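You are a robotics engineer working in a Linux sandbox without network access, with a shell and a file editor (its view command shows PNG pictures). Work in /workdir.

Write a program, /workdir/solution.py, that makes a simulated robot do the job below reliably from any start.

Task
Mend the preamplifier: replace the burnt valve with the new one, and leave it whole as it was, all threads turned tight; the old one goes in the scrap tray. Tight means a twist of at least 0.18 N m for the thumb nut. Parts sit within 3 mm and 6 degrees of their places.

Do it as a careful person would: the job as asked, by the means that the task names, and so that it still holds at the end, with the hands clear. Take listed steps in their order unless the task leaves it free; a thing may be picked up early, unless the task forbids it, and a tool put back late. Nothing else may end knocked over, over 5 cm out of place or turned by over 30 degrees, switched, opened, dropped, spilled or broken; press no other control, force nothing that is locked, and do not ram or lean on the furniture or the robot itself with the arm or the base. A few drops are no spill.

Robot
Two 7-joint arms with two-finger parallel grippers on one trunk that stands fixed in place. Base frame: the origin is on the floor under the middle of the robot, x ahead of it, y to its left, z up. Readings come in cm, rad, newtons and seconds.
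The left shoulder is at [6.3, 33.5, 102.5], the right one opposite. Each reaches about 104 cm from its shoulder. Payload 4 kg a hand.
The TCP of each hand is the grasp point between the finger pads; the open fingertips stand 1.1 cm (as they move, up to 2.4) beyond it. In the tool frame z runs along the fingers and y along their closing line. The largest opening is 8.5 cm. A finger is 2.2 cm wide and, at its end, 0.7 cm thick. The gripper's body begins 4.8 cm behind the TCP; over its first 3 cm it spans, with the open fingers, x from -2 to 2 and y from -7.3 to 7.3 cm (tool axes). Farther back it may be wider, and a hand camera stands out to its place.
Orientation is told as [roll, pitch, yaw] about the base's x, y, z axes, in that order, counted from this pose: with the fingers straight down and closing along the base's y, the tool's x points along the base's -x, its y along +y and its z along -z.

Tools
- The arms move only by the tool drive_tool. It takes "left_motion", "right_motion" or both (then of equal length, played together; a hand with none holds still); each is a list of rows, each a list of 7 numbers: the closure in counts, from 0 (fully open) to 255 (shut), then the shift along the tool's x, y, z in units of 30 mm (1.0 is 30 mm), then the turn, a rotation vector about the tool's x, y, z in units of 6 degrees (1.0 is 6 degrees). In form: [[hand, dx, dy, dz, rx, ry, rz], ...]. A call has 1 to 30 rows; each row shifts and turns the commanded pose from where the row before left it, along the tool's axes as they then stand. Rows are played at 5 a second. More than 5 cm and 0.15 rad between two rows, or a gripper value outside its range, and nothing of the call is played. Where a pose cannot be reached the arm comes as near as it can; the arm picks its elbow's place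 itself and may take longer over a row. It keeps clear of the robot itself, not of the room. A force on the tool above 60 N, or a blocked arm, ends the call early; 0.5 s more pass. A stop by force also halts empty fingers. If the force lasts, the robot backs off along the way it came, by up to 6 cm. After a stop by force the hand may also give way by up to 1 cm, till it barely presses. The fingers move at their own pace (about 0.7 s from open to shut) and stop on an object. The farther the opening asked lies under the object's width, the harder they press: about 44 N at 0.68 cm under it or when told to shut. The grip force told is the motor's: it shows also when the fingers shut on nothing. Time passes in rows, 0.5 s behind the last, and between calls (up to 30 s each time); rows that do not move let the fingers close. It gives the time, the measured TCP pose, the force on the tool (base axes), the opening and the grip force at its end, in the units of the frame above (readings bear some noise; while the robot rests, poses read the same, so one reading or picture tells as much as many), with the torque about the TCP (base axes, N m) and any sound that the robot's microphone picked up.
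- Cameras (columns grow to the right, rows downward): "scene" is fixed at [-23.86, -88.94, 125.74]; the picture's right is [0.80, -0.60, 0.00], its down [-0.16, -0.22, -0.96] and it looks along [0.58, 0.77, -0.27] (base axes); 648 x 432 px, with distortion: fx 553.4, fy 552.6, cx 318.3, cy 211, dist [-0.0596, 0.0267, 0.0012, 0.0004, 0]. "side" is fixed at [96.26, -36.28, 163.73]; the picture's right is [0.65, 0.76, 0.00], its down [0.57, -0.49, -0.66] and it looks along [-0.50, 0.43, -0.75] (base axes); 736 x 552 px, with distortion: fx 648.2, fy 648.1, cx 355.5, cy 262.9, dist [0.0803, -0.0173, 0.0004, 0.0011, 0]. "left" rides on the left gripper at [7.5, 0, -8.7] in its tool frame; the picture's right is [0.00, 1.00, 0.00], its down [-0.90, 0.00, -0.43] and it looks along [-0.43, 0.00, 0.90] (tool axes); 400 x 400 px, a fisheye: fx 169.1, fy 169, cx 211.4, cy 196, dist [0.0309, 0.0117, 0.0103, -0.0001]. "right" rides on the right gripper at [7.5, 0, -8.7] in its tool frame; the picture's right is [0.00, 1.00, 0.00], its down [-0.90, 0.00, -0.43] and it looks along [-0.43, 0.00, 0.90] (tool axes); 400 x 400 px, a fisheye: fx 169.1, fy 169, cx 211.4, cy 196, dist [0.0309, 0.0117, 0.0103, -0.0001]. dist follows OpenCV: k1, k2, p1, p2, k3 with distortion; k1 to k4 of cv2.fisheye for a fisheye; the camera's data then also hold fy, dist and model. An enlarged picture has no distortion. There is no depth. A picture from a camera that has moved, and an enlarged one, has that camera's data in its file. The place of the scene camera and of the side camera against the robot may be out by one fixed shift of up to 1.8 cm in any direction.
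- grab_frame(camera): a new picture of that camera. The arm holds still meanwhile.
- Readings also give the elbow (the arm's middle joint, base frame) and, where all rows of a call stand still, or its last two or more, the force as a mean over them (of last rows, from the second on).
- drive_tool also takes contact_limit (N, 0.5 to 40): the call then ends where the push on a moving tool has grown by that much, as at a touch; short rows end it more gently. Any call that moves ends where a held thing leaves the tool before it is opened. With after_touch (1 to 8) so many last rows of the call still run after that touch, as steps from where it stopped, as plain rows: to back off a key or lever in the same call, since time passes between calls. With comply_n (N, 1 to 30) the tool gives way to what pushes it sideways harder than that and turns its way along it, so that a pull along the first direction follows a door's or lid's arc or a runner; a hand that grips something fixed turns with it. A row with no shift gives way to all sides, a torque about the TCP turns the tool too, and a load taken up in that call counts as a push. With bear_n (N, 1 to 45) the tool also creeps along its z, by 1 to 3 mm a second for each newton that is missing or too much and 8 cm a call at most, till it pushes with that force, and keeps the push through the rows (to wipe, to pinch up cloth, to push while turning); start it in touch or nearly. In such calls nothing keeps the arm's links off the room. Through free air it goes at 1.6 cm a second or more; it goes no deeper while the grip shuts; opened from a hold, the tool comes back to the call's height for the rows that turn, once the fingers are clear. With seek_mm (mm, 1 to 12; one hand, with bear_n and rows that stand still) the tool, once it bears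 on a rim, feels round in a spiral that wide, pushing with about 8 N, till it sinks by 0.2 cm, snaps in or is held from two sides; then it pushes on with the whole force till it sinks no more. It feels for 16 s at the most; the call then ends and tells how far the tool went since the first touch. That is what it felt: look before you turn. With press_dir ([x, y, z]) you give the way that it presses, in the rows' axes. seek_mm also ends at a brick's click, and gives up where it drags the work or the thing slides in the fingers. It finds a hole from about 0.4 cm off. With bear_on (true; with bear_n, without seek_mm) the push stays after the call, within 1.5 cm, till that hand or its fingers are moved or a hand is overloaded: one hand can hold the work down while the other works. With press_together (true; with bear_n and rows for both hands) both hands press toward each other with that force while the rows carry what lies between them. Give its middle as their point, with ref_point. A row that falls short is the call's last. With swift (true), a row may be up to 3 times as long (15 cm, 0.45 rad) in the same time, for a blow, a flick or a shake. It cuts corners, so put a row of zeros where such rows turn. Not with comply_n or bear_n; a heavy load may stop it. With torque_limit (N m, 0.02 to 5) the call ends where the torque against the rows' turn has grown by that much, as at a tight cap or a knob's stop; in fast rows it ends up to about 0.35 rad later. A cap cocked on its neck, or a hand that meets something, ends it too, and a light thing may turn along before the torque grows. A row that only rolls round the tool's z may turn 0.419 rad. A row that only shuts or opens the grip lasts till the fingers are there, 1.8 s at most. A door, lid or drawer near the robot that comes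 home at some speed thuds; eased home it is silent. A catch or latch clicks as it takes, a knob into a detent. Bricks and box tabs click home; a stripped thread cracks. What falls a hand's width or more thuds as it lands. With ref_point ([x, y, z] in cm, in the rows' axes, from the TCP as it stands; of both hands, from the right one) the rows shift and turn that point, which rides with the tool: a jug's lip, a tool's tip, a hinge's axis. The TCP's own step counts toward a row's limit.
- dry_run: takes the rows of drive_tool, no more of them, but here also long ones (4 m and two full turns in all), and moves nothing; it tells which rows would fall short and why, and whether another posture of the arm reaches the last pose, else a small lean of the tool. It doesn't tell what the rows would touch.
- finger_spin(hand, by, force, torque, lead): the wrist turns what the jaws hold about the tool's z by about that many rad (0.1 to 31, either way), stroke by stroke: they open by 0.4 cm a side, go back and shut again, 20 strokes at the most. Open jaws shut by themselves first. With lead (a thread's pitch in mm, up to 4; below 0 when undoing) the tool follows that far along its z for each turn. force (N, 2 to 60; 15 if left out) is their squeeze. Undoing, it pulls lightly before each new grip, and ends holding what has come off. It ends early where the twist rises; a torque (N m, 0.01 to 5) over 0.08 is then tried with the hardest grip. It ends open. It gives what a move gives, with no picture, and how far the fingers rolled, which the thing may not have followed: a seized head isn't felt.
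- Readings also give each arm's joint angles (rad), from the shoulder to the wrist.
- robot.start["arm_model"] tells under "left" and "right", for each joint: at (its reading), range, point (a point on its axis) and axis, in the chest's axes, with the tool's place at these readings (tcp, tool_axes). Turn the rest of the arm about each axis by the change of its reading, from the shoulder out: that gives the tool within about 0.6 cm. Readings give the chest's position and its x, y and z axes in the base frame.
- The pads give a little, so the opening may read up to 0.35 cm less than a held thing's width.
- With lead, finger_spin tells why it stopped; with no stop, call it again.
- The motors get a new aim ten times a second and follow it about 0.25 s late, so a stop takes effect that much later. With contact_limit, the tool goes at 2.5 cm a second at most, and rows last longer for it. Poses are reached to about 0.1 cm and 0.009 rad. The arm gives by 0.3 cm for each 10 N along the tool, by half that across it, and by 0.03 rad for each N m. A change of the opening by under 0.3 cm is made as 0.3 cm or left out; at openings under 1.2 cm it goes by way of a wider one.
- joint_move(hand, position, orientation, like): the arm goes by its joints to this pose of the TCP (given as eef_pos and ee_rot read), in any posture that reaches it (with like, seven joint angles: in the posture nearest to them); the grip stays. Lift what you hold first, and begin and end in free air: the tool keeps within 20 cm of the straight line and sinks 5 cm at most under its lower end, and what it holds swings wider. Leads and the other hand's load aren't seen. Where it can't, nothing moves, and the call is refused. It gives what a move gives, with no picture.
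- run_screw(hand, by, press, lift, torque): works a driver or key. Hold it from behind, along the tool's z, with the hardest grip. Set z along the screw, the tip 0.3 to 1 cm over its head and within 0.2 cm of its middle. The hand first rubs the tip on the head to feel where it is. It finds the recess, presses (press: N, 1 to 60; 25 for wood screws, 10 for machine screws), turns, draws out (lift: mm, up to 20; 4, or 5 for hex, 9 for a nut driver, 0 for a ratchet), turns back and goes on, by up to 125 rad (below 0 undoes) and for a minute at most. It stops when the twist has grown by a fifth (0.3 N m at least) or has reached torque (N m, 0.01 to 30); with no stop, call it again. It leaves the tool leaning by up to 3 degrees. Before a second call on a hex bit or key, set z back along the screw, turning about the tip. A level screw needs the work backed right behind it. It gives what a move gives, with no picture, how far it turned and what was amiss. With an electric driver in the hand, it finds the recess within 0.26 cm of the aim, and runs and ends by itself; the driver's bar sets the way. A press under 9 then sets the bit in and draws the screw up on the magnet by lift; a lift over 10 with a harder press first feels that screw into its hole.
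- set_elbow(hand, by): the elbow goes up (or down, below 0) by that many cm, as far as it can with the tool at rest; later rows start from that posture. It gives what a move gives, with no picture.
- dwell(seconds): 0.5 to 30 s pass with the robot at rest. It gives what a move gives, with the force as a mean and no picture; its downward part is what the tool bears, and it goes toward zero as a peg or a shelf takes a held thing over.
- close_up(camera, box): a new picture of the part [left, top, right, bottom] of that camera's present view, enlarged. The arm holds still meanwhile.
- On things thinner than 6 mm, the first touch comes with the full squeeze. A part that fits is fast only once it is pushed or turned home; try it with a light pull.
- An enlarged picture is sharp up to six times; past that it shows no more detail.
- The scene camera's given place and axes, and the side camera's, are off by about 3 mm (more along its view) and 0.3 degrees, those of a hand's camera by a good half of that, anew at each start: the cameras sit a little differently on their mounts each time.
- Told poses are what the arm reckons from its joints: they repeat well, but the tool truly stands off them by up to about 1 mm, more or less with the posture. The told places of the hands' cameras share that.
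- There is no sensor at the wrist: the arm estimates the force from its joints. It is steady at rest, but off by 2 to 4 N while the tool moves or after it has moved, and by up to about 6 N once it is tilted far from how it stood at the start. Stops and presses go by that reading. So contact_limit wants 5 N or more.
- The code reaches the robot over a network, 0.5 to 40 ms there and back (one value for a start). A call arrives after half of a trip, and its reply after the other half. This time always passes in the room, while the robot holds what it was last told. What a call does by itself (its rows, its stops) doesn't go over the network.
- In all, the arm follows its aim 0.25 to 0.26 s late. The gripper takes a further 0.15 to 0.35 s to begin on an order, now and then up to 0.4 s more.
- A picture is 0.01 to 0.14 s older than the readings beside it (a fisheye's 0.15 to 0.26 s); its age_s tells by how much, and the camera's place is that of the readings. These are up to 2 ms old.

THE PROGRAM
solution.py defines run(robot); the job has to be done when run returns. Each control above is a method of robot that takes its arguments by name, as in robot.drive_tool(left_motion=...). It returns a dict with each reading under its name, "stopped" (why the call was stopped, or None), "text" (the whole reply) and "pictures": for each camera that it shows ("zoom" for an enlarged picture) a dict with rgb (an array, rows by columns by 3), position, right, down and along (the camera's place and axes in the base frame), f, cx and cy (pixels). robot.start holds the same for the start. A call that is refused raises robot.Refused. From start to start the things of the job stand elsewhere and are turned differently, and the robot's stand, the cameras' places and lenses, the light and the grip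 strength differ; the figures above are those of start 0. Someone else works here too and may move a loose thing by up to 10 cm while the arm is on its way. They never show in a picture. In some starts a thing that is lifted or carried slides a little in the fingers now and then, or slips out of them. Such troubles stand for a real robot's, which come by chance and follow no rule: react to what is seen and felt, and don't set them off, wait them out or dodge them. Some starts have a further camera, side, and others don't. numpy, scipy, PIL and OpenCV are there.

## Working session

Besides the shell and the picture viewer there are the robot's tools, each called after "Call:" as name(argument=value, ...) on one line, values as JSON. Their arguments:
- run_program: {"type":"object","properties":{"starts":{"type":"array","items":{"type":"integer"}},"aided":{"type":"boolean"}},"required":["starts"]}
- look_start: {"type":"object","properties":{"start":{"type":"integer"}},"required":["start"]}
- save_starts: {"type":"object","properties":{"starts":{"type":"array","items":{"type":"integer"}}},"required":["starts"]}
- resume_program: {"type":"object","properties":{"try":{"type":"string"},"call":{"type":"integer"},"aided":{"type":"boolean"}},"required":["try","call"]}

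Start 0 reads:
time_s: 0.0
left_eef_pos: [35.4, 12.69, 117.56]
left_ee_rot: [0.0, 0.0, -0.002]
left_force: [0.0, 0.0, 0.0]
left_ft_torque: [0.0, 0.0, 0.0]
left_gripper_width: 8.53
left_grip_force: 0.1
left_joint angles: [0.515, 0.112, -0.099, 1.326, 0.01, 1.703, 2.529]
left_elbow: [10.3, 31.22, 144.29]
right_eef_pos: [36.11, -10.53, 115.71]
right_ee_rot: [-0.002, 0.002, -0.001]
right_force: [0.0, 0.0, 0.0]
right_ft_torque: [0.0, 0.0, 0.0]
right_gripper_width: 8.53
right_grip_force: 0.1
right_joint angles: [0.515, 0.155, -0.152, 1.335, 0.024, 1.655, 2.477]
right_elbow: [11.91, -30.31, 144.09]
chest position: [-0.0, -0.01, 102.47]
chest axes: [[1.0, -0.0002, 0.0], [0.0002, 1.0, 0.0], [0.0, 0.0, 1.0]]
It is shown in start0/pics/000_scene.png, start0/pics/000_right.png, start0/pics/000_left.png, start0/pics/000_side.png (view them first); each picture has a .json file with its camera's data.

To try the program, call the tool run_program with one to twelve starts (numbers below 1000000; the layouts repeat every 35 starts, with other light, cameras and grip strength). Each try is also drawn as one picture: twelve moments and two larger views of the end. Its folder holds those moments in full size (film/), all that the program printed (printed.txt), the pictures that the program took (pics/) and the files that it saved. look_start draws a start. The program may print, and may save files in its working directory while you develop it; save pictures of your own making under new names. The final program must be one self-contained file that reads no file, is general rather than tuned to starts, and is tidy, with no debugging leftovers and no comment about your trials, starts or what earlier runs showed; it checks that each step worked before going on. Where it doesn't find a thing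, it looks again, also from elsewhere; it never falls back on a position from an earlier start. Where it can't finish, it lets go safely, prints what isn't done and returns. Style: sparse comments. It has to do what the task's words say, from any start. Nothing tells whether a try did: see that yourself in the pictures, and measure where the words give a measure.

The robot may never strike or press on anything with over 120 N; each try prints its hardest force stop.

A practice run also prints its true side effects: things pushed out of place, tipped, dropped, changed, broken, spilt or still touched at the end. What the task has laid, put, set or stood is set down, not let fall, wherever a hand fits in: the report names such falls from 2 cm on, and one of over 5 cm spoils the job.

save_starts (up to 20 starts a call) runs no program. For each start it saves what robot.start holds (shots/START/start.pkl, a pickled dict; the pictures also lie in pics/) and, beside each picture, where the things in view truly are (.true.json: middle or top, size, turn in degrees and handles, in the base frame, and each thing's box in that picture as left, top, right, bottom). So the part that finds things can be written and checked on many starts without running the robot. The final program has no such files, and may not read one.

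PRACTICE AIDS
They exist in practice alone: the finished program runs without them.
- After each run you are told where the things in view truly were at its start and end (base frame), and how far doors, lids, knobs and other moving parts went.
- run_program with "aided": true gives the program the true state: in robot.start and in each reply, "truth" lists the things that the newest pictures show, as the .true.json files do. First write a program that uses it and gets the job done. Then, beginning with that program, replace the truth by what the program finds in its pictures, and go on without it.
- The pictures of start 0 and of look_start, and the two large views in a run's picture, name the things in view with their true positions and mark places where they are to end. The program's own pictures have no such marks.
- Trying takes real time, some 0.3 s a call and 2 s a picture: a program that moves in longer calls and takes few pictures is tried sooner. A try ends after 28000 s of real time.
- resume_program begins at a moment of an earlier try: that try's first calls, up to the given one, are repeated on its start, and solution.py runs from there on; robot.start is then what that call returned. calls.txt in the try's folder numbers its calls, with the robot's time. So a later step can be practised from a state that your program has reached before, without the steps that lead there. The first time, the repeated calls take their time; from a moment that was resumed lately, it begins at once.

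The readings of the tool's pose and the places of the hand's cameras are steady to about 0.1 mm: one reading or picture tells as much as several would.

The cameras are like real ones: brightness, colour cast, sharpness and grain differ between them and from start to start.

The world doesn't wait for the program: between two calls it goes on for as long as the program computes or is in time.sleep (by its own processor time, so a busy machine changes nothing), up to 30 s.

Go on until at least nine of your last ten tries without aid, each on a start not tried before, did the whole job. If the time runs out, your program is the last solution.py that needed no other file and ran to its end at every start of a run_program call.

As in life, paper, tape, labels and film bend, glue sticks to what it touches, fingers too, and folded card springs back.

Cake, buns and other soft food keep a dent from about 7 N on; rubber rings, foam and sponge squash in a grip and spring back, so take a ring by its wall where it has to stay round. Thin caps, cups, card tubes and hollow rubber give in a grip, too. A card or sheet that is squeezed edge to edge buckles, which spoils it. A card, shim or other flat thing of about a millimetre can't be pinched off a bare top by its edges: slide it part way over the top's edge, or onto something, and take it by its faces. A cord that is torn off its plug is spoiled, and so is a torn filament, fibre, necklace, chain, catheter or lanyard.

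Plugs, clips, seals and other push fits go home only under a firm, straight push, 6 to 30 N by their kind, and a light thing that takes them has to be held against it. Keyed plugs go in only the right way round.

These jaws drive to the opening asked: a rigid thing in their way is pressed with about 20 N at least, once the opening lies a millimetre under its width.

```bash
cd /workdir; ls -laR . | head -60; cat start0/pics/*.json; nproc; free -g; python3 -V
```

```text
.:
total 16
drwxr-xr-x  4 agent agent 4096 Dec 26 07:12 .
drwxr-xr-x 22 root  root  4096 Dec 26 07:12 ..
drwxr-xr-x  2 agent agent 4096 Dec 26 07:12 pics
drwxr-xr-x  3 agent agent 4096 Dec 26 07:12 start0

./pics:
total 8
drwxr-xr-x 2 agent agent 4096 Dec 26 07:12 .
drwxr-xr-x 4 agent agent 4096 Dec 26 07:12 ..

./start0:
total 12
drwxr-xr-x 3 agent agent 4096 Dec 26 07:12 .
drwxr-xr-x 4 agent agent 4096 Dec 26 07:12 ..
drwxr-xr-x 2 agent agent 4096 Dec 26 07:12 pics

./start0/pics:
total 1404
drwxr-xr-x 2 agent agent   4096 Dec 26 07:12 .
drwxr-xr-x 3 agent agent   4096 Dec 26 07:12 ..
-rw-r--r-- 1 agent agent    268 Jan  1  1970 000_left.json
-rw-r--r-- 1 agent agent 234909 Jan  1  1970 000_left.png
-rw-r--r-- 1 agent agent    269 Jan  1  1970 000_right.json
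-rw-r--r-- 1 agent agent 201770 Jan  1  1970 000_right.png
-rw-r--r-- 1 agent agent    275 Jan  1  1970 000_scene.json
-rw-r--r-- 1 agent agent 373795 Jan  1  1970 000_scene.png
-rw-r--r-- 1 agent agent    274 Jan  1  1970 000_side.json
-rw-r--r-- 1 agent agent 593235 Jan  1  1970 000_side.png
{"position": [27.92, 12.73, 126.31], "right": [0.001, 1.0, 0.0015], "down": [0.9025, -0.0015, 0.4306], "along": [0.4306, 0.0009, -0.9026], "f": 169.1, "cx": 211.4, "cy": 196.0, "fy": 169.0, "dist": [0.0309, 0.0117, 0.0103, -0.0001], "model": "fisheye", "age_s": 0.201}{"position": [28.57, -10.39, 124.46], "right": [0.0025, 1.0, 0.0005], "down": [0.903, -0.0025, 0.4297], "along": [0.4297, -0.0006, -0.903], "f": 169.1, "cx": 211.4, "cy": 196.0, "fy": 169.0, "dist": [0.0309, 0.0117, 0.0103, -0.0001], "model": "fisheye", "age_s": 0.211}{"position": [-23.86, -88.94, 125.74], "right": [0.7974, -0.6035, 0.0], "down": [-0.1642, -0.217, -0.9623], "along": [0.5807, 0.7673, -0.2722], "f": 553.4, "cx": 318.3, "cy": 211.0, "fy": 552.6, "dist": [-0.0596, 0.0267, 0.0012, 0.0004, 0], "model": "radial", "age_s": 0.053}{"position": [96.26, -36.28, 163.73], "right": [0.6524, 0.7579, 0.0], "down": [0.5706, -0.4912, -0.6581], "along": [-0.4987, 0.4293, -0.7529], "f": 648.2, "cx": 355.5, "cy": 262.9, "fy": 648.1, "dist": [0.0803, -0.0173, 0.0004, 0.0011, 0], "model": "radial", "age_s": 0.062}2
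               total        used        free      shared  buff/cache   available
Mem:               3           0           3           0           0           3
Swap:              0           0           0
Python 3.13.15
```

View /workdir/start0/pics/000_scene.png

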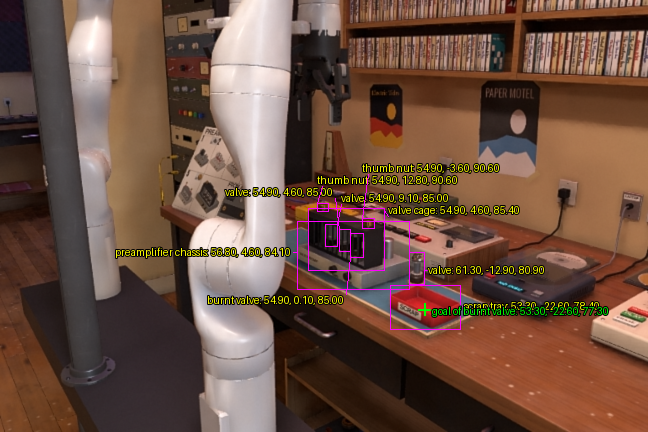

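View /workdir/start0/pics/000_side.png

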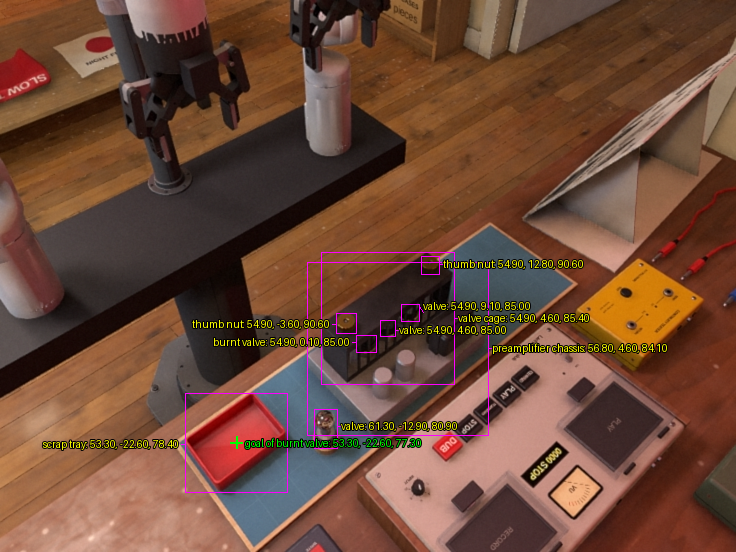

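View /workdir/start0/pics/000_left.png

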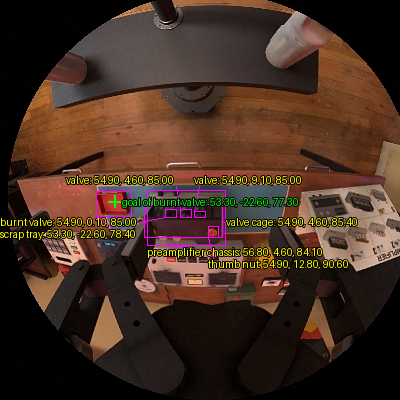

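View /workdir/start0/pics/000_right.png

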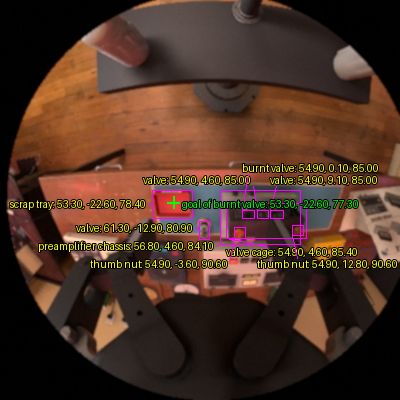

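Call:
save_starts(starts=[0,1,2,3,4,5,6,7,8,9,10,11,12,13,14,15,16,17,18,19])

```text
shots/0: start.pkl, pics/000_scene.true.json, pics/000_right.true.json, pics/000_left.true.json, pics/000_side.true.json
shots/1: start.pkl, pics/000_scene.true.json, pics/000_right.true.json, pics/000_left.true.json, pics/000_side.true.json
shots/2: start.pkl, pics/000_scene.true.json, pics/000_right.true.json, pics/000_left.true.json, pics/000_side.true.json
shots/3: start.pkl, pics/000_scene.true.json, pics/000_right.true.json, pics/000_left.true.json, pics/000_side.true.json
shots/4: start.pkl, pics/000_scene.true.json, pics/000_right.true.json, pics/000_left.true.json, pics/000_side.true.json
shots/5: start.pkl, pics/000_scene.true.json, pics/000_right.true.json, pics/000_left.true.json, pics/000_side.true.json
shots/6: start.pkl, pics/000_scene.true.json, pics/000_right.true.json, pics/000_left.true.json, pics/000_side.true.json
shots/7: start.pkl, pics/000_scene.true.json, pics/000_right.true.json, pics/000_left.true.json, pics/000_side.true.json
shots/8: start.pkl, pics/000_scene.true.json, pics/000_right.true.json, pics/000_left.true.json, pics/000_side.true.json
shots/9: start.pkl, pics/000_scene.true.json, pics/000_right.true.json, pics/000_left.true.json, pics/000_side.true.json
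shots/10: start.pkl, pics/000_scene.true.json, pics/000_right.true.json, pics/000_left.true.json, pics/000_side.true.json
shots/11: start.pkl, pics/000_scene.true.json, pics/000_right.true.json, pics/000_left.true.json, pics/000_side.true.json
shots/12: start.pkl, pics/000_scene.true.json, pics/000_right.true.json, pics/000_left.true.json, pics/000_side.true.json
shots/13: start.pkl, pics/000_scene.true.json, pics/000_right.true.json, pics/000_left.true.json, pics/000_side.true.json
shots/14: start.pkl, pics/000_scene.true.json, pics/000_right.true.json, pics/000_left.true.json, pics/000_side.true.json
shots/15: start.pkl, pics/000_scene.true.json, pics/000_right.true.json, pics/000_left.true.json, pics/000_side.true.json
shots/16: start.pkl, pics/000_scene.true.json, pics/000_right.true.json, pics/000_left.true.json, pics/000_side.true.json
shots/17: start.pkl, pics/000_scene.true.json, pics/000_right.true.json, pics/000_left.true.json, pics/000_side.true.json
shots/18: start.pkl, pics/000_scene.true.json, pics/000_right.true.json, pics/000_left.true.json, pics/000_side.true.json
shots/19: start.pkl, pics/000_scene.true.json, pics/000_right.true.json, pics/000_left.true.json, pics/000_side.true.json
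```

Call:
look_start(start=1)

```text
time_s: 0.0
left_eef_pos: [44.58, 11.45, 113.51]
left_ee_rot: [0.0, 0.0, 0.0]
left_force: [0.0, 0.0, 0.0]
left_ft_torque: [0.0, 0.0, 0.0]
left_gripper_width: 8.51
left_grip_force: 0.0
left_joint angles: [0.305, 0.328, -0.309, 1.194, 0.098, 1.634, 2.548]
left_elbow: [18.88, 29.49, 142.4]
right_eef_pos: [41.92, -18.9, 110.76]
right_ee_rot: [0.0, 0.0, 0.0]
right_force: [0.0, 0.0, 0.0]
right_ft_torque: [0.0, 0.0, 0.0]
right_gripper_width: 8.51
right_grip_force: 0.0
right_joint angles: [-0.375, 0.311, -1.031, 1.447, 0.265, 1.532, 2.498]
right_elbow: [17.19, -38.3, 142.69]
chest position: [-0.0, 0.0, 102.48]
chest axes: [[1.0, 0.0, 0.0], [0.0, 1.0, 0.0], [0.0, 0.0, 1.0]]
head pan, tilt: [-0.154, 0.85]
pictures: runs/002_start1/pics/000_scene.png, runs/002_start1/pics/000_right.png, runs/002_start1/pics/000_left.png, runs/002_start1/pics/000_side.png
```

```bash
cd /workdir; python3 -c "
import pickle,numpy as np
s=pickle.load(open('shots/0/start.pkl','rb'))
def show(d,i=0):
    for k,v in d.items():
        if isinstance(v,dict): print(' '*i+str(k)); show(v,i+2)
        elif isinstance(v,np.ndarray): print(' '*i+str(k),v.shape)
        else: print(' '*i+str(k),repr(v))
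show(s)
"; cat shots/0/pics/000_side.true.json; ls shots/0/pics; pip list 2>/dev/null
```

```text
stopped None
text 'time_s: 0.0\nleft_eef_pos: [35.4, 12.69, 117.56]\nleft_ee_rot: [0.0, 0.0, -0.002]\nleft_force: [0.0, 0.0, 0.0]\nleft_ft_torque: [0.0, 0.0, 0.0]\nleft_gripper_width: 8.53\nleft_grip_force: 0.1\nleft_joint angles: [0.515, 0.112, -0.099, 1.326, 0.01, 1.703, 2.529]\nleft_elbow: [10.3, 31.22, 144.29]\nright_eef_pos: [36.11, -10.53, 115.71]\nright_ee_rot: [-0.002, 0.002, -0.001]\nright_force: [0.0, 0.0, 0.0]\nright_ft_torque: [0.0, 0.0, 0.0]\nright_gripper_width: 8.53\nright_grip_force: 0.1\nright_joint angles: [0.515, 0.155, -0.152, 1.335, 0.024, 1.655, 2.477]\nright_elbow: [11.91, -30.31, 144.09]\nchest position: [-0.0, -0.01, 102.47]\nchest axes: [[1.0, -0.0002, 0.0], [0.0002, 1.0, 0.0], [0.0, 0.0, 1.0]]'
time_s 0.0
left_eef_pos [35.4, 12.69, 117.56]
left_ee_rot [0.0, 0.0, -0.002]
left_force [0.0, 0.0, 0.0]
left_ft_torque [0.0, 0.0, 0.0]
left_gripper_width 8.53
left_grip_force 0.1
left_joint angles [0.515, 0.112, -0.099, 1.326, 0.01, 1.703, 2.529]
left_elbow [10.3, 31.22, 144.29]
right_eef_pos [36.11, -10.53, 115.71]
right_ee_rot [-0.002, 0.002, -0.001]
right_force [0.0, 0.0, 0.0]
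right_ft_torque [0.0, 0.0, 0.0]
right_gripper_width 8.53
right_grip_force 0.1
right_joint angles [0.515, 0.155, -0.152, 1.335, 0.024, 1.655, 2.477]
right_elbow [11.91, -30.31, 144.09]
chest position [-0.0, -0.01, 102.47]
chest axes [[1.0, -0.0002, 0.0], [0.0002, 1.0, 0.0], [0.0, 0.0, 1.0]]
pictures
  scene
    position (3,)
    right (3,)
    down (3,)
    along (3,)
    f 553.4
    cx 318.3
    cy 211.0
    fy 552.6
    dist (5,)
    model 'radial'
    age_s 0.053
    rgb (432, 648, 3)
  right
    position (3,)
    right (3,)
    down (3,)
    along (3,)
    f 169.1
    cx 211.4
    cy 196.0
    fy 169.0
    dist (4,)
    model 'fisheye'
    age_s 0.211
    rgb (400, 400, 3)
  left
    position (3,)
    right (3,)
    down (3,)
    along (3,)
    f 169.1
    cx 211.4
    cy 196.0
    fy 169.0
    dist (4,)
    model 'fisheye'
    age_s 0.201
    rgb (400, 400, 3)
  side
    position (3,)
    right (3,)
    down (3,)
    along (3,)
    f 648.2
    cx 355.5
    cy 262.9
    fy 648.1
    dist (5,)
    model 'radial'
    age_s 0.062
    rgb (552, 736, 3)
arm_model
  left
    at [0.51574, 0.11188, -0.09948, 1.32575, 0.01134, 1.70431, 2.52933]
    range [[-3.05433, 3.05433], [-2.19911, 2.19911], [-3.05433, 3.05433], [0.03491, 2.53073], [-3.05433, 3.05433], [-2.04204, 2.04204], [-3.05433, 3.05433]]
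    point [[6.0, 33.0, -12.84], [6.27, 33.47, 0.0], [8.62, 32.86, 20.91], [10.3, 31.18, 41.82], [26.83, 18.78, 44.6], [35.4, 12.72, 46.02], [35.4, 12.71, 29.27]]
    axis [[0.0, 0.0, -1.0], [0.4932, 0.8699, 0.0], [0.0972, -0.0551, 0.9937], [0.5766, 0.8169, -0.0111], [0.8106, -0.5703, 0.1333], [0.5754, 0.8179, 0.0001], [0.0002, 0.0, -1.0]]
    slides [False, False, False, False, False, False, False]
    tcp [35.4, 12.71, 15.07]
    tool_axes [[-1.0, 0.0009, -0.0002], [0.0009, 1.0, 0.0], [0.0002, 0.0, -1.0]]
  right
    at [0.51557, 0.15568, -0.15149, 1.33448, 0.02356, 1.65457, 2.47592]
    range [[-3.05433, 3.05433], [-2.19911, 2.19911], [-3.05433, 3.05433], [0.03491, 2.53073], [-3.05433, 3.05433], [-2.04204, 2.04204], [-3.05433, 3.05433]]
    point [[6.0, -33.0, -12.84], [6.27, -33.47, 0.0], [9.42, -32.41, 20.78], [11.86, -30.31, 41.58], [27.84, -17.02, 43.31], [36.15, -10.5, 44.18], [36.12, -10.51, 27.44]]
    axis [[0.0, 0.0, 1.0], [-0.493, 0.8701, 0.0], [-0.1349, -0.0764, -0.9879], [-0.617, 0.7866, 0.0234], [-0.7854, -0.6136, -0.0822], [-0.6156, 0.788, -0.0002], [0.001, 0.001, 1.0]]
    slides [False, False, False, False, False, False, False]
    tcp [36.1, -10.52, 13.23]
    tool_axes [[-1.0, 0.0024, 0.001], [0.0024, 1.0, -0.001], [-0.001, -0.001, -1.0]]
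{"time_s": 0.0, "things": [{"name": "preamplifier chassis", "centre": [56.8, 4.6, 84.1], "size": [24.0, 16.2, 14.4], "yaw": -90.0, "tilt": 0, "foot_top_z": [76.9, 91.3], "box": [307, 262, 488, 435]}, {"name": "valve cage", "centre": [54.9, 4.6, 85.4], "size": [21.0, 5.6, 9.0], "yaw": -90.0, "tilt": 0, "foot_top_z": [80.9, 89.8], "box": [321, 252, 454, 384]}, {"name": "valve", "centre": [54.9, 9.1, 85.0], "size": [3.1, 3.1, 7.8], "yaw": -90.0, "tilt": 0, "foot_top_z": [81.1, 88.9], "box": [401, 304, 419, 321]}, {"name": "valve", "centre": [54.9, 4.6, 85.0], "size": [3.1, 3.1, 7.8], "yaw": -90.0, "tilt": 0, "foot_top_z": [81.1, 88.9], "box": [380, 320, 395, 336]}, {"name": "valve", "centre": [61.3, -12.9, 80.9], "size": [3.1, 3.1, 7.8], "yaw": -90.0, "tilt": 0, "foot_top_z": [77.0, 84.8], "box": [314, 409, 337, 448]}, {"name": "thumb nut", "centre": [54.9, 12.8, 90.6], "size": [2.6, 2.6, 1.6], "yaw": -90.0, "tilt": 0, "foot_top_z": [89.8, 91.4], "box": [421, 256, 439, 274]}, {"name": "thumb nut", "centre": [54.9, -3.6, 90.6], "size": [2.6, 2.6, 1.6], "yaw": -90.0, "tilt": 0, "foot_top_z": [89.8, 91.4], "box": [336, 313, 356, 333]}, {"name": "burnt valve", "centre": [54.9, 0.1, 85.0], "size": [3.1, 3.1, 7.8], "yaw": -90.0, "tilt": 0, "foot_top_z": [81.1, 88.9], "box": [356, 335, 376, 352]}, {"name": "scrap tray", "top": [53.3, -22.6, 77.3], "size": [10.9, 7.9], "yaw": -90.0}, {"name": "scrap tray", "centre": [53.3, -22.6, 78.4], "size": [11.5, 8.5, 3.0], "yaw": -90.0, "tilt": 0, "foot_top_z": [76.9, 79.9], "box": [185, 393, 287, 492]}]}000_left.json
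000_left.png
000_left.true.json
000_right.json
000_right.png
000_right.true.json
000_scene.json
000_scene.png
000_scene.true.json
000_side.json
000_side.png
000_side.true.json
```

Call:
save_starts(starts=[20,21,22,23,24,25,26,27,28,29,30,31,32,33,34])

```text
shots/20: start.pkl, pics/000_scene.true.json, pics/000_right.true.json, pics/000_left.true.json, pics/000_side.true.json
shots/21: start.pkl, pics/000_scene.true.json, pics/000_right.true.json, pics/000_left.true.json, pics/000_side.true.json
shots/22: start.pkl, pics/000_scene.true.json, pics/000_right.true.json, pics/000_left.true.json, pics/000_side.true.json
shots/23: start.pkl, pics/000_scene.true.json, pics/000_right.true.json, pics/000_left.true.json, pics/000_side.true.json
shots/24: start.pkl, pics/000_scene.true.json, pics/000_right.true.json, pics/000_left.true.json, pics/000_side.true.json
shots/25: start.pkl, pics/000_scene.true.json, pics/000_right.true.json, pics/000_left.true.json, pics/000_side.true.json
shots/26: start.pkl, pics/000_scene.true.json, pics/000_right.true.json, pics/000_left.true.json, pics/000_side.true.json
shots/27: start.pkl, pics/000_scene.true.json, pics/000_right.true.json, pics/000_left.true.json, pics/000_side.true.json
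shots/28: start.pkl, pics/000_scene.true.json, pics/000_right.true.json, pics/000_left.true.json, pics/000_side.true.json
shots/29: start.pkl, pics/000_scene.true.json, pics/000_right.true.json, pics/000_left.true.json, pics/000_side.true.json
shots/30: start.pkl, pics/000_scene.true.json, pics/000_right.true.json, pics/000_left.true.json, pics/000_side.true.json
shots/31: start.pkl, pics/000_scene.true.json, pics/000_right.true.json, pics/000_left.true.json, pics/000_side.true.json
shots/32: start.pkl, pics/000_scene.true.json, pics/000_right.true.json, pics/000_left.true.json, pics/000_side.true.json
shots/33: start.pkl, pics/000_scene.true.json, pics/000_right.true.json, pics/000_left.true.json, pics/000_side.true.json
shots/34: start.pkl, pics/000_scene.true.json, pics/000_right.true.json, pics/000_left.true.json, pics/000_side.true.json
```

```bash
cd /workdir; cat > dev_list.py <<'E'
import pickle,json,glob,numpy as np
for i in range(35):
    s=pickle.load(open(f'shots/{i}/start.pkl','rb'))
    th={}
    for f in glob.glob(f'shots/{i}/pics/*.true.json'):
        for t in json.load(open(f))['things']:
            if 'centre' in t: th[(t['name'],tuple(t['centre']))]=t
    print('---',i,list(s['pictures']),s['left_eef_pos'],s['right_eef_pos'],s['chest position'], {k:(np.round(p['position']).tolist(),p['rgb'].shape[:2],p['f']) for k,p in s['pictures'].items() if k in('scene','side')})
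    for k in sorted(th): print('    ',k[0],k[1],th[k]['size'],th[k]['yaw'],th[k]['foot_top_z'])
E
python3 dev_list.py; python3 -c "
import cv2,scipy,numpy,PIL;print(cv2.__version__,scipy.__version__,numpy.__version__,PIL.__version__)"; python3 -c "import matplotlib"; python3 -c "import sklearn";  python3 -c "import torch"; which gcc
```

```text
--- 0 ['scene', 'right', 'left', 'side'] [35.4, 12.69, 117.56] [36.11, -10.53, 115.71] [-0.0, -0.01, 102.47] {'scene': ([-24.0, -89.0, 126.0], (432, 648), 553.4), 'side': ([96.0, -36.0, 164.0], (552, 736), 648.2)}
     burnt valve (54.9, 0.1, 85.0) [3.1, 3.1, 7.8] -90.0 [81.1, 88.9]
     preamplifier chassis (56.8, 4.6, 84.1) [24.0, 16.2, 14.4] -90.0 [76.9, 91.3]
     scrap tray (53.3, -22.6, 78.4) [11.5, 8.5, 3.0] -90.0 [76.9, 79.9]
     thumb nut (54.9, -3.6, 90.6) [2.6, 2.6, 1.6] -90.0 [89.8, 91.4]
     thumb nut (54.9, 12.8, 90.6) [2.6, 2.6, 1.6] -90.0 [89.8, 91.4]
     valve (54.9, 4.6, 85.0) [3.1, 3.1, 7.8] -90.0 [81.1, 88.9]
     valve (54.9, 9.1, 85.0) [3.1, 3.1, 7.8] -90.0 [81.1, 88.9]
     valve (61.3, -12.9, 80.9) [3.1, 3.1, 7.8] -90.0 [77.0, 84.8]
     valve cage (54.9, 4.6, 85.4) [21.0, 5.6, 9.0] -90.0 [80.9, 89.8]
--- 1 ['scene', 'right', 'left', 'side'] [44.58, 11.45, 113.51] [41.92, -18.9, 110.76] [-0.0, 0.0, 102.48] {'scene': ([3.0, -1.0, 149.0], (432, 648), 257.3), 'side': ([108.0, -70.0, 117.0], (552, 736), 649.8)}
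     burnt valve (59.4, -5.9, 85.0) [3.1, 3.1, 7.8] -91.0 [81.1, 88.9]
     preamplifier chassis (61.4, -1.4, 84.1) [24.0, 16.2, 14.4] -91.0 [76.9, 91.3]
     preamplifier service board (61.4, -1.4, 77.1) [68.0, 20.0, 2.3] -91.0 [76.0, 78.3]
     scrap tray (57.3, -28.5, 78.4) [11.5, 8.5, 3.0] -91.0 [76.9, 79.9]
     thumb nut (59.3, -9.6, 90.6) [2.6, 2.6, 1.6] -91.0 [89.8, 91.4]
     thumb nut (59.7, 6.8, 90.6) [2.6, 2.6, 1.6] -91.0 [89.8, 91.4]
     valve (59.5, -1.4, 85.0) [3.1, 3.1, 7.8] -91.0 [81.1, 88.9]
     valve (59.6, 3.1, 85.0) [3.1, 3.1, 7.8] -91.0 [81.1, 88.9]
     valve (65.5, -19.0, 80.9) [3.1, 3.1, 7.8] -91.0 [77.0, 84.8]
     valve cage (59.5, -1.4, 85.4) [21.0, 5.6, 9.0] -91.0 [80.9, 89.8]
--- 2 ['scene', 'right', 'left', 'side'] [37.77, 26.23, 119.41] [45.47, -6.63, 111.2] [-0.01, 0.01, 102.48] {'scene': ([3.0, 0.0, 149.0], (432, 648), 336.4), 'side': ([110.0, -25.0, 166.0], (552, 736), 630.7)}
     burnt valve (59.8, 9.5, 85.0) [3.1, 3.1, 7.8] -92.0 [81.1, 88.9]
     preamplifier chassis (61.9, 13.9, 84.1) [24.0, 16.2, 14.4] -92.0 [76.9, 91.3]
     preamplifier service board (61.9, 13.9, 77.1) [68.0, 20.0, 2.3] -92.0 [76.0, 78.3]
     scrap tray (57.3, -13.1, 78.4) [11.5, 8.5, 3.0] -92.0 [76.9, 79.9]
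     thumb nut (59.6, 5.8, 90.6) [2.6, 2.6, 1.6] -92.0 [89.8, 91.4]
     thumb nut (60.3, 22.2, 90.6) [2.6, 2.6, 1.6] -92.0 [89.8, 91.4]
     valve (60.0, 14.0, 85.0) [3.1, 3.1, 7.8] -92.0 [81.1, 88.9]
     valve (60.1, 18.5, 85.0) [3.1, 3.1, 7.8] -92.0 [81.1, 88.9]
     valve (65.7, -3.8, 80.9) [3.1, 3.1, 7.8] -92.0 [77.0, 84.8]
     valve cage (60.0, 14.0, 85.4) [21.0, 5.6, 9.0] -92.0 [80.9, 89.8]
--- 3 ['scene', 'right', 'left', 'side'] [54.25, -3.33, 107.16] [32.62, -49.4, 118.64] [-0.01, 0.01, 102.48] {'scene': ([70.0, -108.0, 164.0], (432, 648), 525.2), 'side': ([150.0, -29.0, 164.0], (552, 736), 487.1)}
     burnt valve (52.5, -48.4, 85.0) [3.1, 3.1, 7.8] -135.0 [81.1, 88.9]
     preamplifier chassis (57.0, -46.5, 84.1) [24.0, 16.2, 14.4] -135.0 [76.9, 91.3]
     scrap tray (35.4, -63.4, 78.4) [11.5, 8.5, 3.0] -135.0 [76.9, 79.9]
     thumb nut (49.9, -51.0, 90.6) [2.6, 2.6, 1.6] -135.0 [89.8, 91.4]
     thumb nut (61.4, -39.3, 90.6) [2.6, 2.6, 1.6] -135.0 [89.8, 91.4]
     valve (47.9, -62.1, 80.9) [3.1, 3.1, 7.8] -135.0 [77.0, 84.8]
     valve (55.6, -45.2, 85.0) [3.1, 3.1, 7.8] -135.0 [81.1, 88.9]
     valve (58.8, -42.0, 85.0) [3.1, 3.1, 7.8] -135.0 [81.1, 88.9]
     valve cage (55.6, -45.2, 85.4) [21.0, 5.6, 9.0] -135.0 [80.9, 89.8]
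--- 4 ['scene', 'right', 'left', 'side'] [41.5, 19.75, 110.3] [44.73, -10.46, 112.95] [0.01, 0.01, 102.48] {'scene': ([103.0, -30.0, 161.0], (432, 648), 482.5), 'side': ([-10.0, 91.0, 161.0], (552, 736), 614.7)}
     burnt valve (55.0, 4.2, 85.0) [3.1, 3.1, 7.8] -92.0 [81.1, 88.9]
4.12.0 1.16.1 2.3.5 12.3.0Traceback (most recent call last):
  File "/workdir/dev_list.py", line 9, in <module>
    for k in sorted(th): print('    ',k[0],k[1],th[k]['size'],th[k]['yaw'],th[k]['foot_top_z'])
                                                ~~~~~^^^^^^^^
KeyError: 'size'
Traceback (most recent call last):
  File "<string>", line 1, in <module>
    import matplotlib
ModuleNotFoundError: No module named 'matplotlib'
Traceback (most recent call last):
  File "<string>", line 1, in <module>
    import sklearn
ModuleNotFoundError: No module named 'sklearn'
Traceback (most recent call last):
  File "<string>", line 1, in <module>
    import torch
ModuleNotFoundError: No module named 'torch'
which: no gcc in (/usr/local/sbin:/usr/local/bin:/usr/sbin:/usr/bin:/sbin:/bin)
```

```bash
cd /workdir; cat > dev_list.py <<'E'
import pickle,json,glob,numpy as np
def things(i):
    th={}
    for f in glob.glob(f'shots/{i}/pics/*.true.json'):
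        for t in json.load(open(f))['things']:
            if 'centre' in t and ('size' in t or (t['name'],tuple(t['centre'])) not in th): th[(t['name'],tuple(t['centre']))]=t
    return th
if __name__=='__main__':
  for i in range(35):
    s=pickle.load(open(f'shots/{i}/start.pkl','rb'))
    th=things(i)
    ch=[t for k,t in th.items() if k[0]=='preamplifier chassis'][0]
    c=np.array(ch['centre']); a=np.radians(ch['yaw']); R=np.array([[np.cos(a),-np.sin(a)],[np.sin(a),np.cos(a)]])
    print(i,ch['centre'],ch['yaw'],ch['size'],'L',np.round(s['left_eef_pos']),'R',np.round(s['right_eef_pos']),round(s['chest position'][2]), ' '.join(k+str(np.round(p['position']).astype(int).tolist())+'f%d'%p['f'] for k,p in s['pictures'].items() if k in('scene','side')).replace(', ',','))
    print('     ',' '.join(k[0].split()[0][:5]+str(np.round((np.array(k[1])-c)[:2]@R,1).tolist()).replace(' ','') for k in sorted(th) if 'pream' not in k[0] and 'cage' not in k[0] and 'nut' not in k[0]))
E
python3 dev_list.py; cat shots/4/pics/000_scene.true.json | head -c 1500
```

```text
0 [56.8, 4.6, 84.1] -90.0 [24.0, 16.2, 14.4] L [ 35.  13. 118.] R [ 36. -11. 116.] 102 scene[-24,-89,126]f553 side[96,-36,164]f648
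      burnt[4.5,-1.9] scrap[27.2,-3.5] valve[-0.0,-1.9] valve[-4.5,-1.9] valve[17.5,4.5]
1 [61.4, -1.4, 84.1] -91.0 [24.0, 16.2, 14.4] L [ 45.  11. 114.] R [ 42. -19. 111.] 102 scene[3,-1,149]f257 side[108,-70,117]f649
      burnt[4.5,-1.9] scrap[27.2,-3.6] valve[0.0,-1.9] valve[-4.5,-1.9] valve[17.5,4.4]
2 [61.9, 13.9, 84.1] -92.0 [24.0, 16.2, 14.4] L [ 38.  26. 119.] R [ 45.  -7. 111.] 102 scene[3,0,149]f336 side[110,-25,166]f630
      burnt[4.5,-1.9] scrap[27.1,-3.7] valve[-0.0,-1.9] valve[-4.5,-2.0] valve[17.6,4.4]
3 [57.0, -46.5, 84.1] -135.0 [24.0, 16.2, 14.4] L [ 54.  -3. 107.] R [ 33. -49. 119.] 102 scene[70,-108,164]f525 side[150,-29,164]f487
      burnt[4.5,-1.8] scrap[27.2,-3.3] valve[17.5,4.6] valve[0.1,-1.9] valve[-4.5,-1.9]
4 [57.0, 8.6, 84.1] -92.0 [24.0, 16.2, 14.4] L [ 42.  20. 110.] R [ 45. -10. 113.] 102 scene[103,-30,161]f482 side[-10,91,161]f614
      burnt[4.5,-1.8] casse[12.4,19.4] casse[-6.5,17.3] casse[-18.0,18.3] casse[-10.5,17.1] disc[26.7,16.9] scrap[27.1,-3.6] valve[-0.0,-1.9] valve[-4.5,-1.9] valve[17.5,4.5]
5 [66.2, 11.1, 84.1] -88.0 [24.0, 16.2, 14.4] L [ 38.  26. 112.] R [ 37.  -7. 118.] 102 scene[-16,-38,123]f553 side[61,-34,178]f470
      burnt[4.4,-1.9] valve[-4.6,-1.9] valve[-0.1,-1.9] valve[17.5,4.6]
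6 [67.4, 9.1, 84.1] -92.0 [24.0, 16.2, 14.4] L [ 39.  24. 112.] R [ 36. -12. 119.] 102 scene[-5,-88,134]f553 side[112,-4,177]f602
      burnt[4.5,-1.8] valve[-0.0,-1.9] valve[-4.5,-2.0] valve[17.4,4.6]
7 [55.7, 16.2, 84.1] -88.0 [24.0, 16.2, 14.4] L [ 38.  26. 117.] R [ 37.  -6. 115.] 102 scene[3,2,148]f270 side[78,-19,182]f501
      burnt[4.5,-2.0] scrap[27.2,-3.7] valve[-4.5,-1.8] valve[0.0,-1.9] valve[17.6,4.4]
8 [62.6, 1.2, 84.1] -91.0 [24.0, 16.2, 14.4] L [ 44.  13. 110.] R [ 41. -20. 110.] 102 scene[4,0,149]f273 side[107,-105,123]f757
      burnt[4.4,-1.9] casse[-8.6,16.8] casse[-12.6,16.7] scrap[27.2,-3.6] valve[-0.1,-1.9] valve[-4.6,-1.9] valve[17.5,4.4]
9 [61.0, 3.4, 84.1] -88.0 [24.0, 16.2, 14.4] L [ 42.  18. 113.] R [ 34. -17. 120.] 102 scene[-48,116,121]f553 side[78,0,195]f558
      burnt[4.5,-1.9] valve[-4.5,-1.9] valve[0.0,-1.9] valve[17.6,4.6]
10 [47.0, 8.6, 84.1] -88.0 [24.0, 16.2, 14.4] L [ 40.  23. 116.] R [ 43. -16. 115.] 102 scene[3,1,148]f319 side[86,-66,192]f757
      burnt[4.5,-1.9] casse[13.8,18.5] casse[-5.3,17.7] casse[-16.7,19.5] casse[-9.3,17.8] disc[39.4,14.6] disc[27.8,15.0] scrap[27.2,-3.7] valve[-4.5,-1.8] valve[0.0,-1.9] valve[17.6,4.4]
11 [61.6, 3.0, 84.1] -93.0 [24.0, 16.2, 14.4] L [ 43.  16. 113.] R [ 35. -13. 118.] 102 scene[-12,136,139]f553 side[84,-26,181]f598
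      burnt[4.5,-2.0] valve[-0.0,-1.9] valve[-4.5,-1.9] valve[17.5,4.4]
12 [63.3, -5.3, 84.1] -91.0 [24.0, 16.2, 14.4] L [ 43.  16. 113.] R [ 33. -18. 119.] 102 scene[3,-2,149]f318 side[107,-68,134]f611
      burnt[4.4,-1.9] valve[-0.1,-1.9] valve[-4.6,-2.0] valve[17.4,4.5]
13 [51.0, 50.1, 84.1] -44.0 [24.0, 16.2, 14.4] L [ 37.  40. 120.] R [ 37.   4. 112.] 102 scene[-65,59,162]f471 side[68,97,186]f536
      burnt[4.5,-1.9] valve[-4.5,-1.8] valve[0.0,-1.9] valve[17.5,4.4]
14 [67.1, -3.6, 84.1] -89.0 [24.0, 16.2, 14.4] L [ 43.  15. 114.] R [ 41. -21. 115.] 102 scene[-5,83,153]f517 side[111,-36,169]f643
      burnt[4.6,-1.9] valve[-4.4,-1.9] valve[0.1,-1.9] valve[17.5,4.7]
15 [46.8, -46.6, 84.1] -134.0 [24.0, 16.2, 14.4] L [ 37.  -7. 115.] R [ 35. -53. 115.] 102 scene[-48,-45,117]f553 side[27,-127,190]f704
      burnt[4.4,-1.8] casse[-5.0,20.0] disc[20.7,16.5] disc[9.1,16.8] scrap[27.2,-3.2] valve[17.4,4.7] valve[-0.0,-1.8] valve[-4.6,-1.9]
16 [50.2, 57.6, 84.1] -47.0 [24.0, 16.2, 14.4] L [ 29.  46. 114.] R [ 37.   7. 118.] 102 scene[30,-42,124]f553 side[106,69,162]f546
      burnt[4.5,-1.9] valve[-4.5,-2.0] valve[0.1,-2.0] valve[17.5,4.6]
17 [61.9, 14.2, 84.1] -92.0 [24.0, 16.2, 14.4] L [ 38.  25. 117.] R [ 44. -14. 112.] 102 scene[-5,101,205]f553 side[93,-15,178]f636
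      burnt[4.5,-1.9] scrap[27.1,-3.8] valve[-0.0,-1.9] valve[-4.5,-1.9] valve[17.6,4.3]
18 [70.2, 15.1, 84.1] -91.0 [24.0, 16.2, 14.4] L [ 41.  21. 114.] R [ 37.  -9. 114.] 102 scene[-18,-70,143]f553 side[78,-32,173]f498
      burnt[4.5,-1.9] valve[0.0,-1.9] valve[-4.5,-2.0] valve[17.5,4.5]
19 [66.3, 14.7, 84.1] -92.0 [24.0, 16.2, 14.4] L [ 39.  25. 113.] R [ 36. -10. 117.] 102 scene[13,85,177]f450 side[114,5,177]f592
      burnt[4.6,-1.8] valve[0.1,-1.9] valve[-4.4,-1.9] valve[17.4,4.7]
20 [61.2, 8.1, 84.1] -92.0 [24.0, 16.2, 14.4] L [ 33.  17. 120.] R [ 44. -13. 113.] 102 scene[7,81,178]f439 side[72,-33,178]f502
      burnt[4.5,-1.8] scrap[27.2,-3.5] valve[-0.0,-1.9] valve[-4.5,-1.9] valve[17.5,4.5]
21 [55.9, 2.4, 84.1] -94.0 [24.0, 16.2, 14.4] L [ 35.  14. 119.] R [ 33. -18. 120.] 102 scene[3,-1,149]f291 side[72,-37,179]f517
      burnt[4.5,-1.9] valve[0.0,-1.9] valve[-4.5,-1.9] valve[17.5,4.4]
22 [67.0, -4.5, 84.1] -92.0 [24.0, 16.2, 14.4] L [ 44.  12. 111.] R [ 42. -19. 113.] 102 scene[-7,89,137]f521 side[116,-7,179]f602
      burnt[4.5,-1.8] scrap[27.2,-3.6] valve[-0.0,-1.9] valve[-4.4,-1.9] valve[17.6,4.5]
23 [57.3, 7.0, 84.1] -89.0 [24.0, 16.2, 14.4] L [ 41.  21. 115.] R [ 43. -16. 113.] 102 scene[107,12,182]f484 side[-6,120,186]f757
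      burnt[4.5,-1.9] disc[21.0,15.3] scrap[27.2,-3.3] valve[-4.5,-1.9] valve[-0.0,-1.9] valve[17.5,4.7]
24 [56.2, 12.6, 84.1] -93.0 [24.0, 16.2, 14.4] L [ 33.  18. 118.] R [ 45.  -8. 110.] 102 scene[-20,-42,123]f553 side[2,104,163]f560
      burnt[4.5,-1.9] casse[4.1,18.5] casse[11.0,20.4] casse[0.1,18.3] disc[37.0,18.8] disc[25.4,18.2] scrap[27.2,-3.5] valve[-0.0,-1.9] valve[-4.5,-1.9] valve[17.5,4.5]
25 [41.2, 53.5, 84.1] -44.0 [24.0, 16.2, 14.4] L [ 41.  46. 114.] R [ 38.   2. 110.] 102 scene[-99,78,173]f553 side[68,93,181]f552
      burnt[4.4,-1.8] casse[6.5,17.4] casse[-1.5,17.6] casse[13.6,18.8] casse[-5.5,17.6] casse[-9.5,17.7] casse[2.6,17.5] valve[-4.6,-1.9] valve[-0.0,-1.8] valve[17.5,4.5]
26 [62.3, -1.8, 84.1] -90.0 [24.0, 16.2, 14.4] L [ 44.  14. 110.] R [ 41. -21. 112.] 102 scene[-36,-83,127]f553 side[91,-47,170]f552
      burnt[4.5,-1.9] scrap[27.2,-3.6] valve[-0.0,-1.9] valve[-4.5,-1.9] valve[17.5,4.4]
27 [54.5, 45.9, 84.1] -45.0 [24.0, 16.2, 14.4] L [ 46.  48. 111.] R [ 37.   5. 107.] 102 scene[32,87,206]f466 side[-65,87,162]f574
      burnt[4.5,-1.9] casse[-8.6,18.5] casse[-16.5,18.5] casse[-1.6,20.0] casse[-20.6,18.5] casse[-24.6,18.5] casse[-12.6,18.5] valve[-4.5,-1.9] valve[0.1,-1.9] valve[17.5,4.5]
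28 [56.5, 5.7, 84.1] -89.0 [24.0, 16.2, 14.4] L [ 40.  23. 113.] R [ 35. -13. 119.] 102 scene[0,89,164]f447 side[104,-50,197]f757
      burnt[4.6,-1.9] valve[-4.4,-1.9] valve[0.1,-1.9] valve[17.5,4.6]
29 [66.2, -0.9, 84.1] -88.0 [24.0, 16.2, 14.4] L [ 35.  15. 120.] R [ 40. -22. 114.] 102 scene[4,-1,149]f260 side[120,-63,117]f652
      burnt[4.5,-2.0] scrap[27.2,-3.6] valve[-4.5,-1.9] valve[0.0,-1.9] valve[17.6,4.5]
30 [61.3, 4.2, 84.1] -93.0 [24.0, 16.2, 14.4] L [ 42.  18. 112.] R [ 42. -20. 112.] 102 scene[3,-1,149]f354 side[-11,-34,133]f757
      burnt[4.5,-1.9] scrap[27.2,-3.3] valve[-0.0,-1.9] valve[-4.5,-1.9] valve[17.5,4.6]
31 [60.7, 1.5, 84.1] -91.0 [24.0, 16.2, 14.4] L [ 34.  15. 120.] R [ 41. -21. 115.] 102 scene[3,-2,149]f263 side[116,-57,131]f643
      burnt[4.5,-1.9] scrap[27.2,-3.3] valve[0.0,-1.9] valve[-4.5,-2.0] valve[17.4,4.6]
32 [42.2, 11.0, 84.1] -90.0 [24.0, 16.2, 14.4] L [ 43.  33. 113.] R [ 46.  -6. 113.] 102 scene[2,2,148]f320 side[92,-14,181]f687
      burnt[4.5,-1.9] casse[3.5,17.3] casse[10.5,18.8] casse[-8.5,17.3] casse[-20.0,18.7] casse[-12.5,17.3] disc[24.7,15.8] scrap[27.2,-3.7] valve[-0.0,-1.9] valve[-4.5,-1.8] valve[17.6,4.4]
33 [61.2, -5.0, 84.1] -89.0 [24.0, 16.2, 14.4] L [ 36.  10. 118.] R [ 45. -31. 110.] 102 scene[112,-19,176]f509 side[-2,91,149]f614
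      burnt[4.5,-1.9] disc[24.0,16.4] scrap[27.2,-3.5] valve[0.1,-1.9] valve[-4.4,-1.8] valve[17.5,4.6]
34 [66.6, 3.3, 84.1] -87.0 [24.0, 16.2, 14.4] L [ 43.  16. 113.] R [ 42. -18. 115.] 102 scene[-10,98,127]f521 side[44,-46,173]f528
      burnt[4.5,-1.9] scrap[27.2,-3.5] valve[-4.5,-2.0] valve[0.0,-1.9] valve[17.5,4.5]
{"time_s": 0.0, "things": [{"name": "preamplifier chassis", "centre": [57.0, 8.6, 84.1], "size": [24.0, 16.2, 14.4], "yaw": -92.0, "tilt": 0, "foot_top_z": [76.9, 91.3], "box": [269, 214, 405, 340]}, {"name": "valve cage", "centre": [55.1, 8.7, 85.4], "size": [21.0, 5.6, 9.0], "yaw": -92.0, "tilt": 0, "foot_top_z": [80.9, 89.8], "box": [278, 208, 382, 300]}, {"name": "valve", "centre": [55.3, 13.2, 85.0], "size": [3.1, 3.1, 7.8], "yaw": -92.0, "tilt": 0, "foot_top_z": [81.1, 88.9], "box": [340, 244, 355, 258]}, {"name": "valve", "centre": [55.1, 8.7, 85.0], "size": [3.1, 3.1, 7.8], "yaw": -92.0, "tilt": 0, "foot_top_z": [81.1, 88.9], "box": [323, 254, 338, 268]}, {"name": "valve", "centre": [60.9, -9.0, 80.9], "size": [3.1, 3.1, 7.8], "yaw": -92.0, "tilt": 0, "foot_top_z": [77.0, 84.8], "box": [266, 317, 284, 347]}, {"name": "thumb nut", "centre": [55.4, 16.9, 90.6], "size": [2.6, 2.6, 1.6], "yaw": -92.0, "tilt": 0, "foot_top_z": [89.8, 91.4], "box": [357, 210, 371, 224]}, {"name": "thumb nut", "centre": [54.8, 0.5, 90.6], "size": [2.6, 2.6, 1.6], "yaw": -92.0, "tilt": 0, "foot_top_z": [89.8, 91.4], "box": [288, 247, 303, 262]}, {"name": "burnt valve", "centre": [55.0, 4.2, 85.0], "size": [3.1, 3.1, 7.8], "yaw": -92.0, "tilt": 0, "foot_top_z": [81.1, 88.9], "box": [306, 264, 319, 278]}, {"name": "scrap tray", "top": [52.5, -18.4, 77.3], "size": [10.9, 7.9], "yaw": -92.0}, {"name": "scrap tray", "centre": [52.5, -18.4, 78.4], "size": [11.5, 8.5, 3.0], "yaw":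 -92.0, "tilt": 0, 
```

```bash
cd /workdir; mkdir -p v; cat > dev_mont.py <<'E'
import pickle,numpy as np,cv2,sys
def load(i): return pickle.load(open(f'shots/{i}/start.pkl','rb'))
for name,ids in (('a',range(0,9)),('b',range(9,18))):
    ims=[cv2.resize(load(i)['pictures']['side']['rgb'],(640,480),interpolation=cv2.INTER_AREA) for i in ids]
    for im,i in zip(ims,ids): cv2.putText(im,str(i),(5,25),0,1,(255,255,0),2)
    m=np.vstack([np.hstack(ims[k*3:k*3+3]) for k in range(3)])
    cv2.imwrite(f'v/side_{name}.png',m[...,::-1])
E
python3 dev_mont.py
```

```text
(no output)
```

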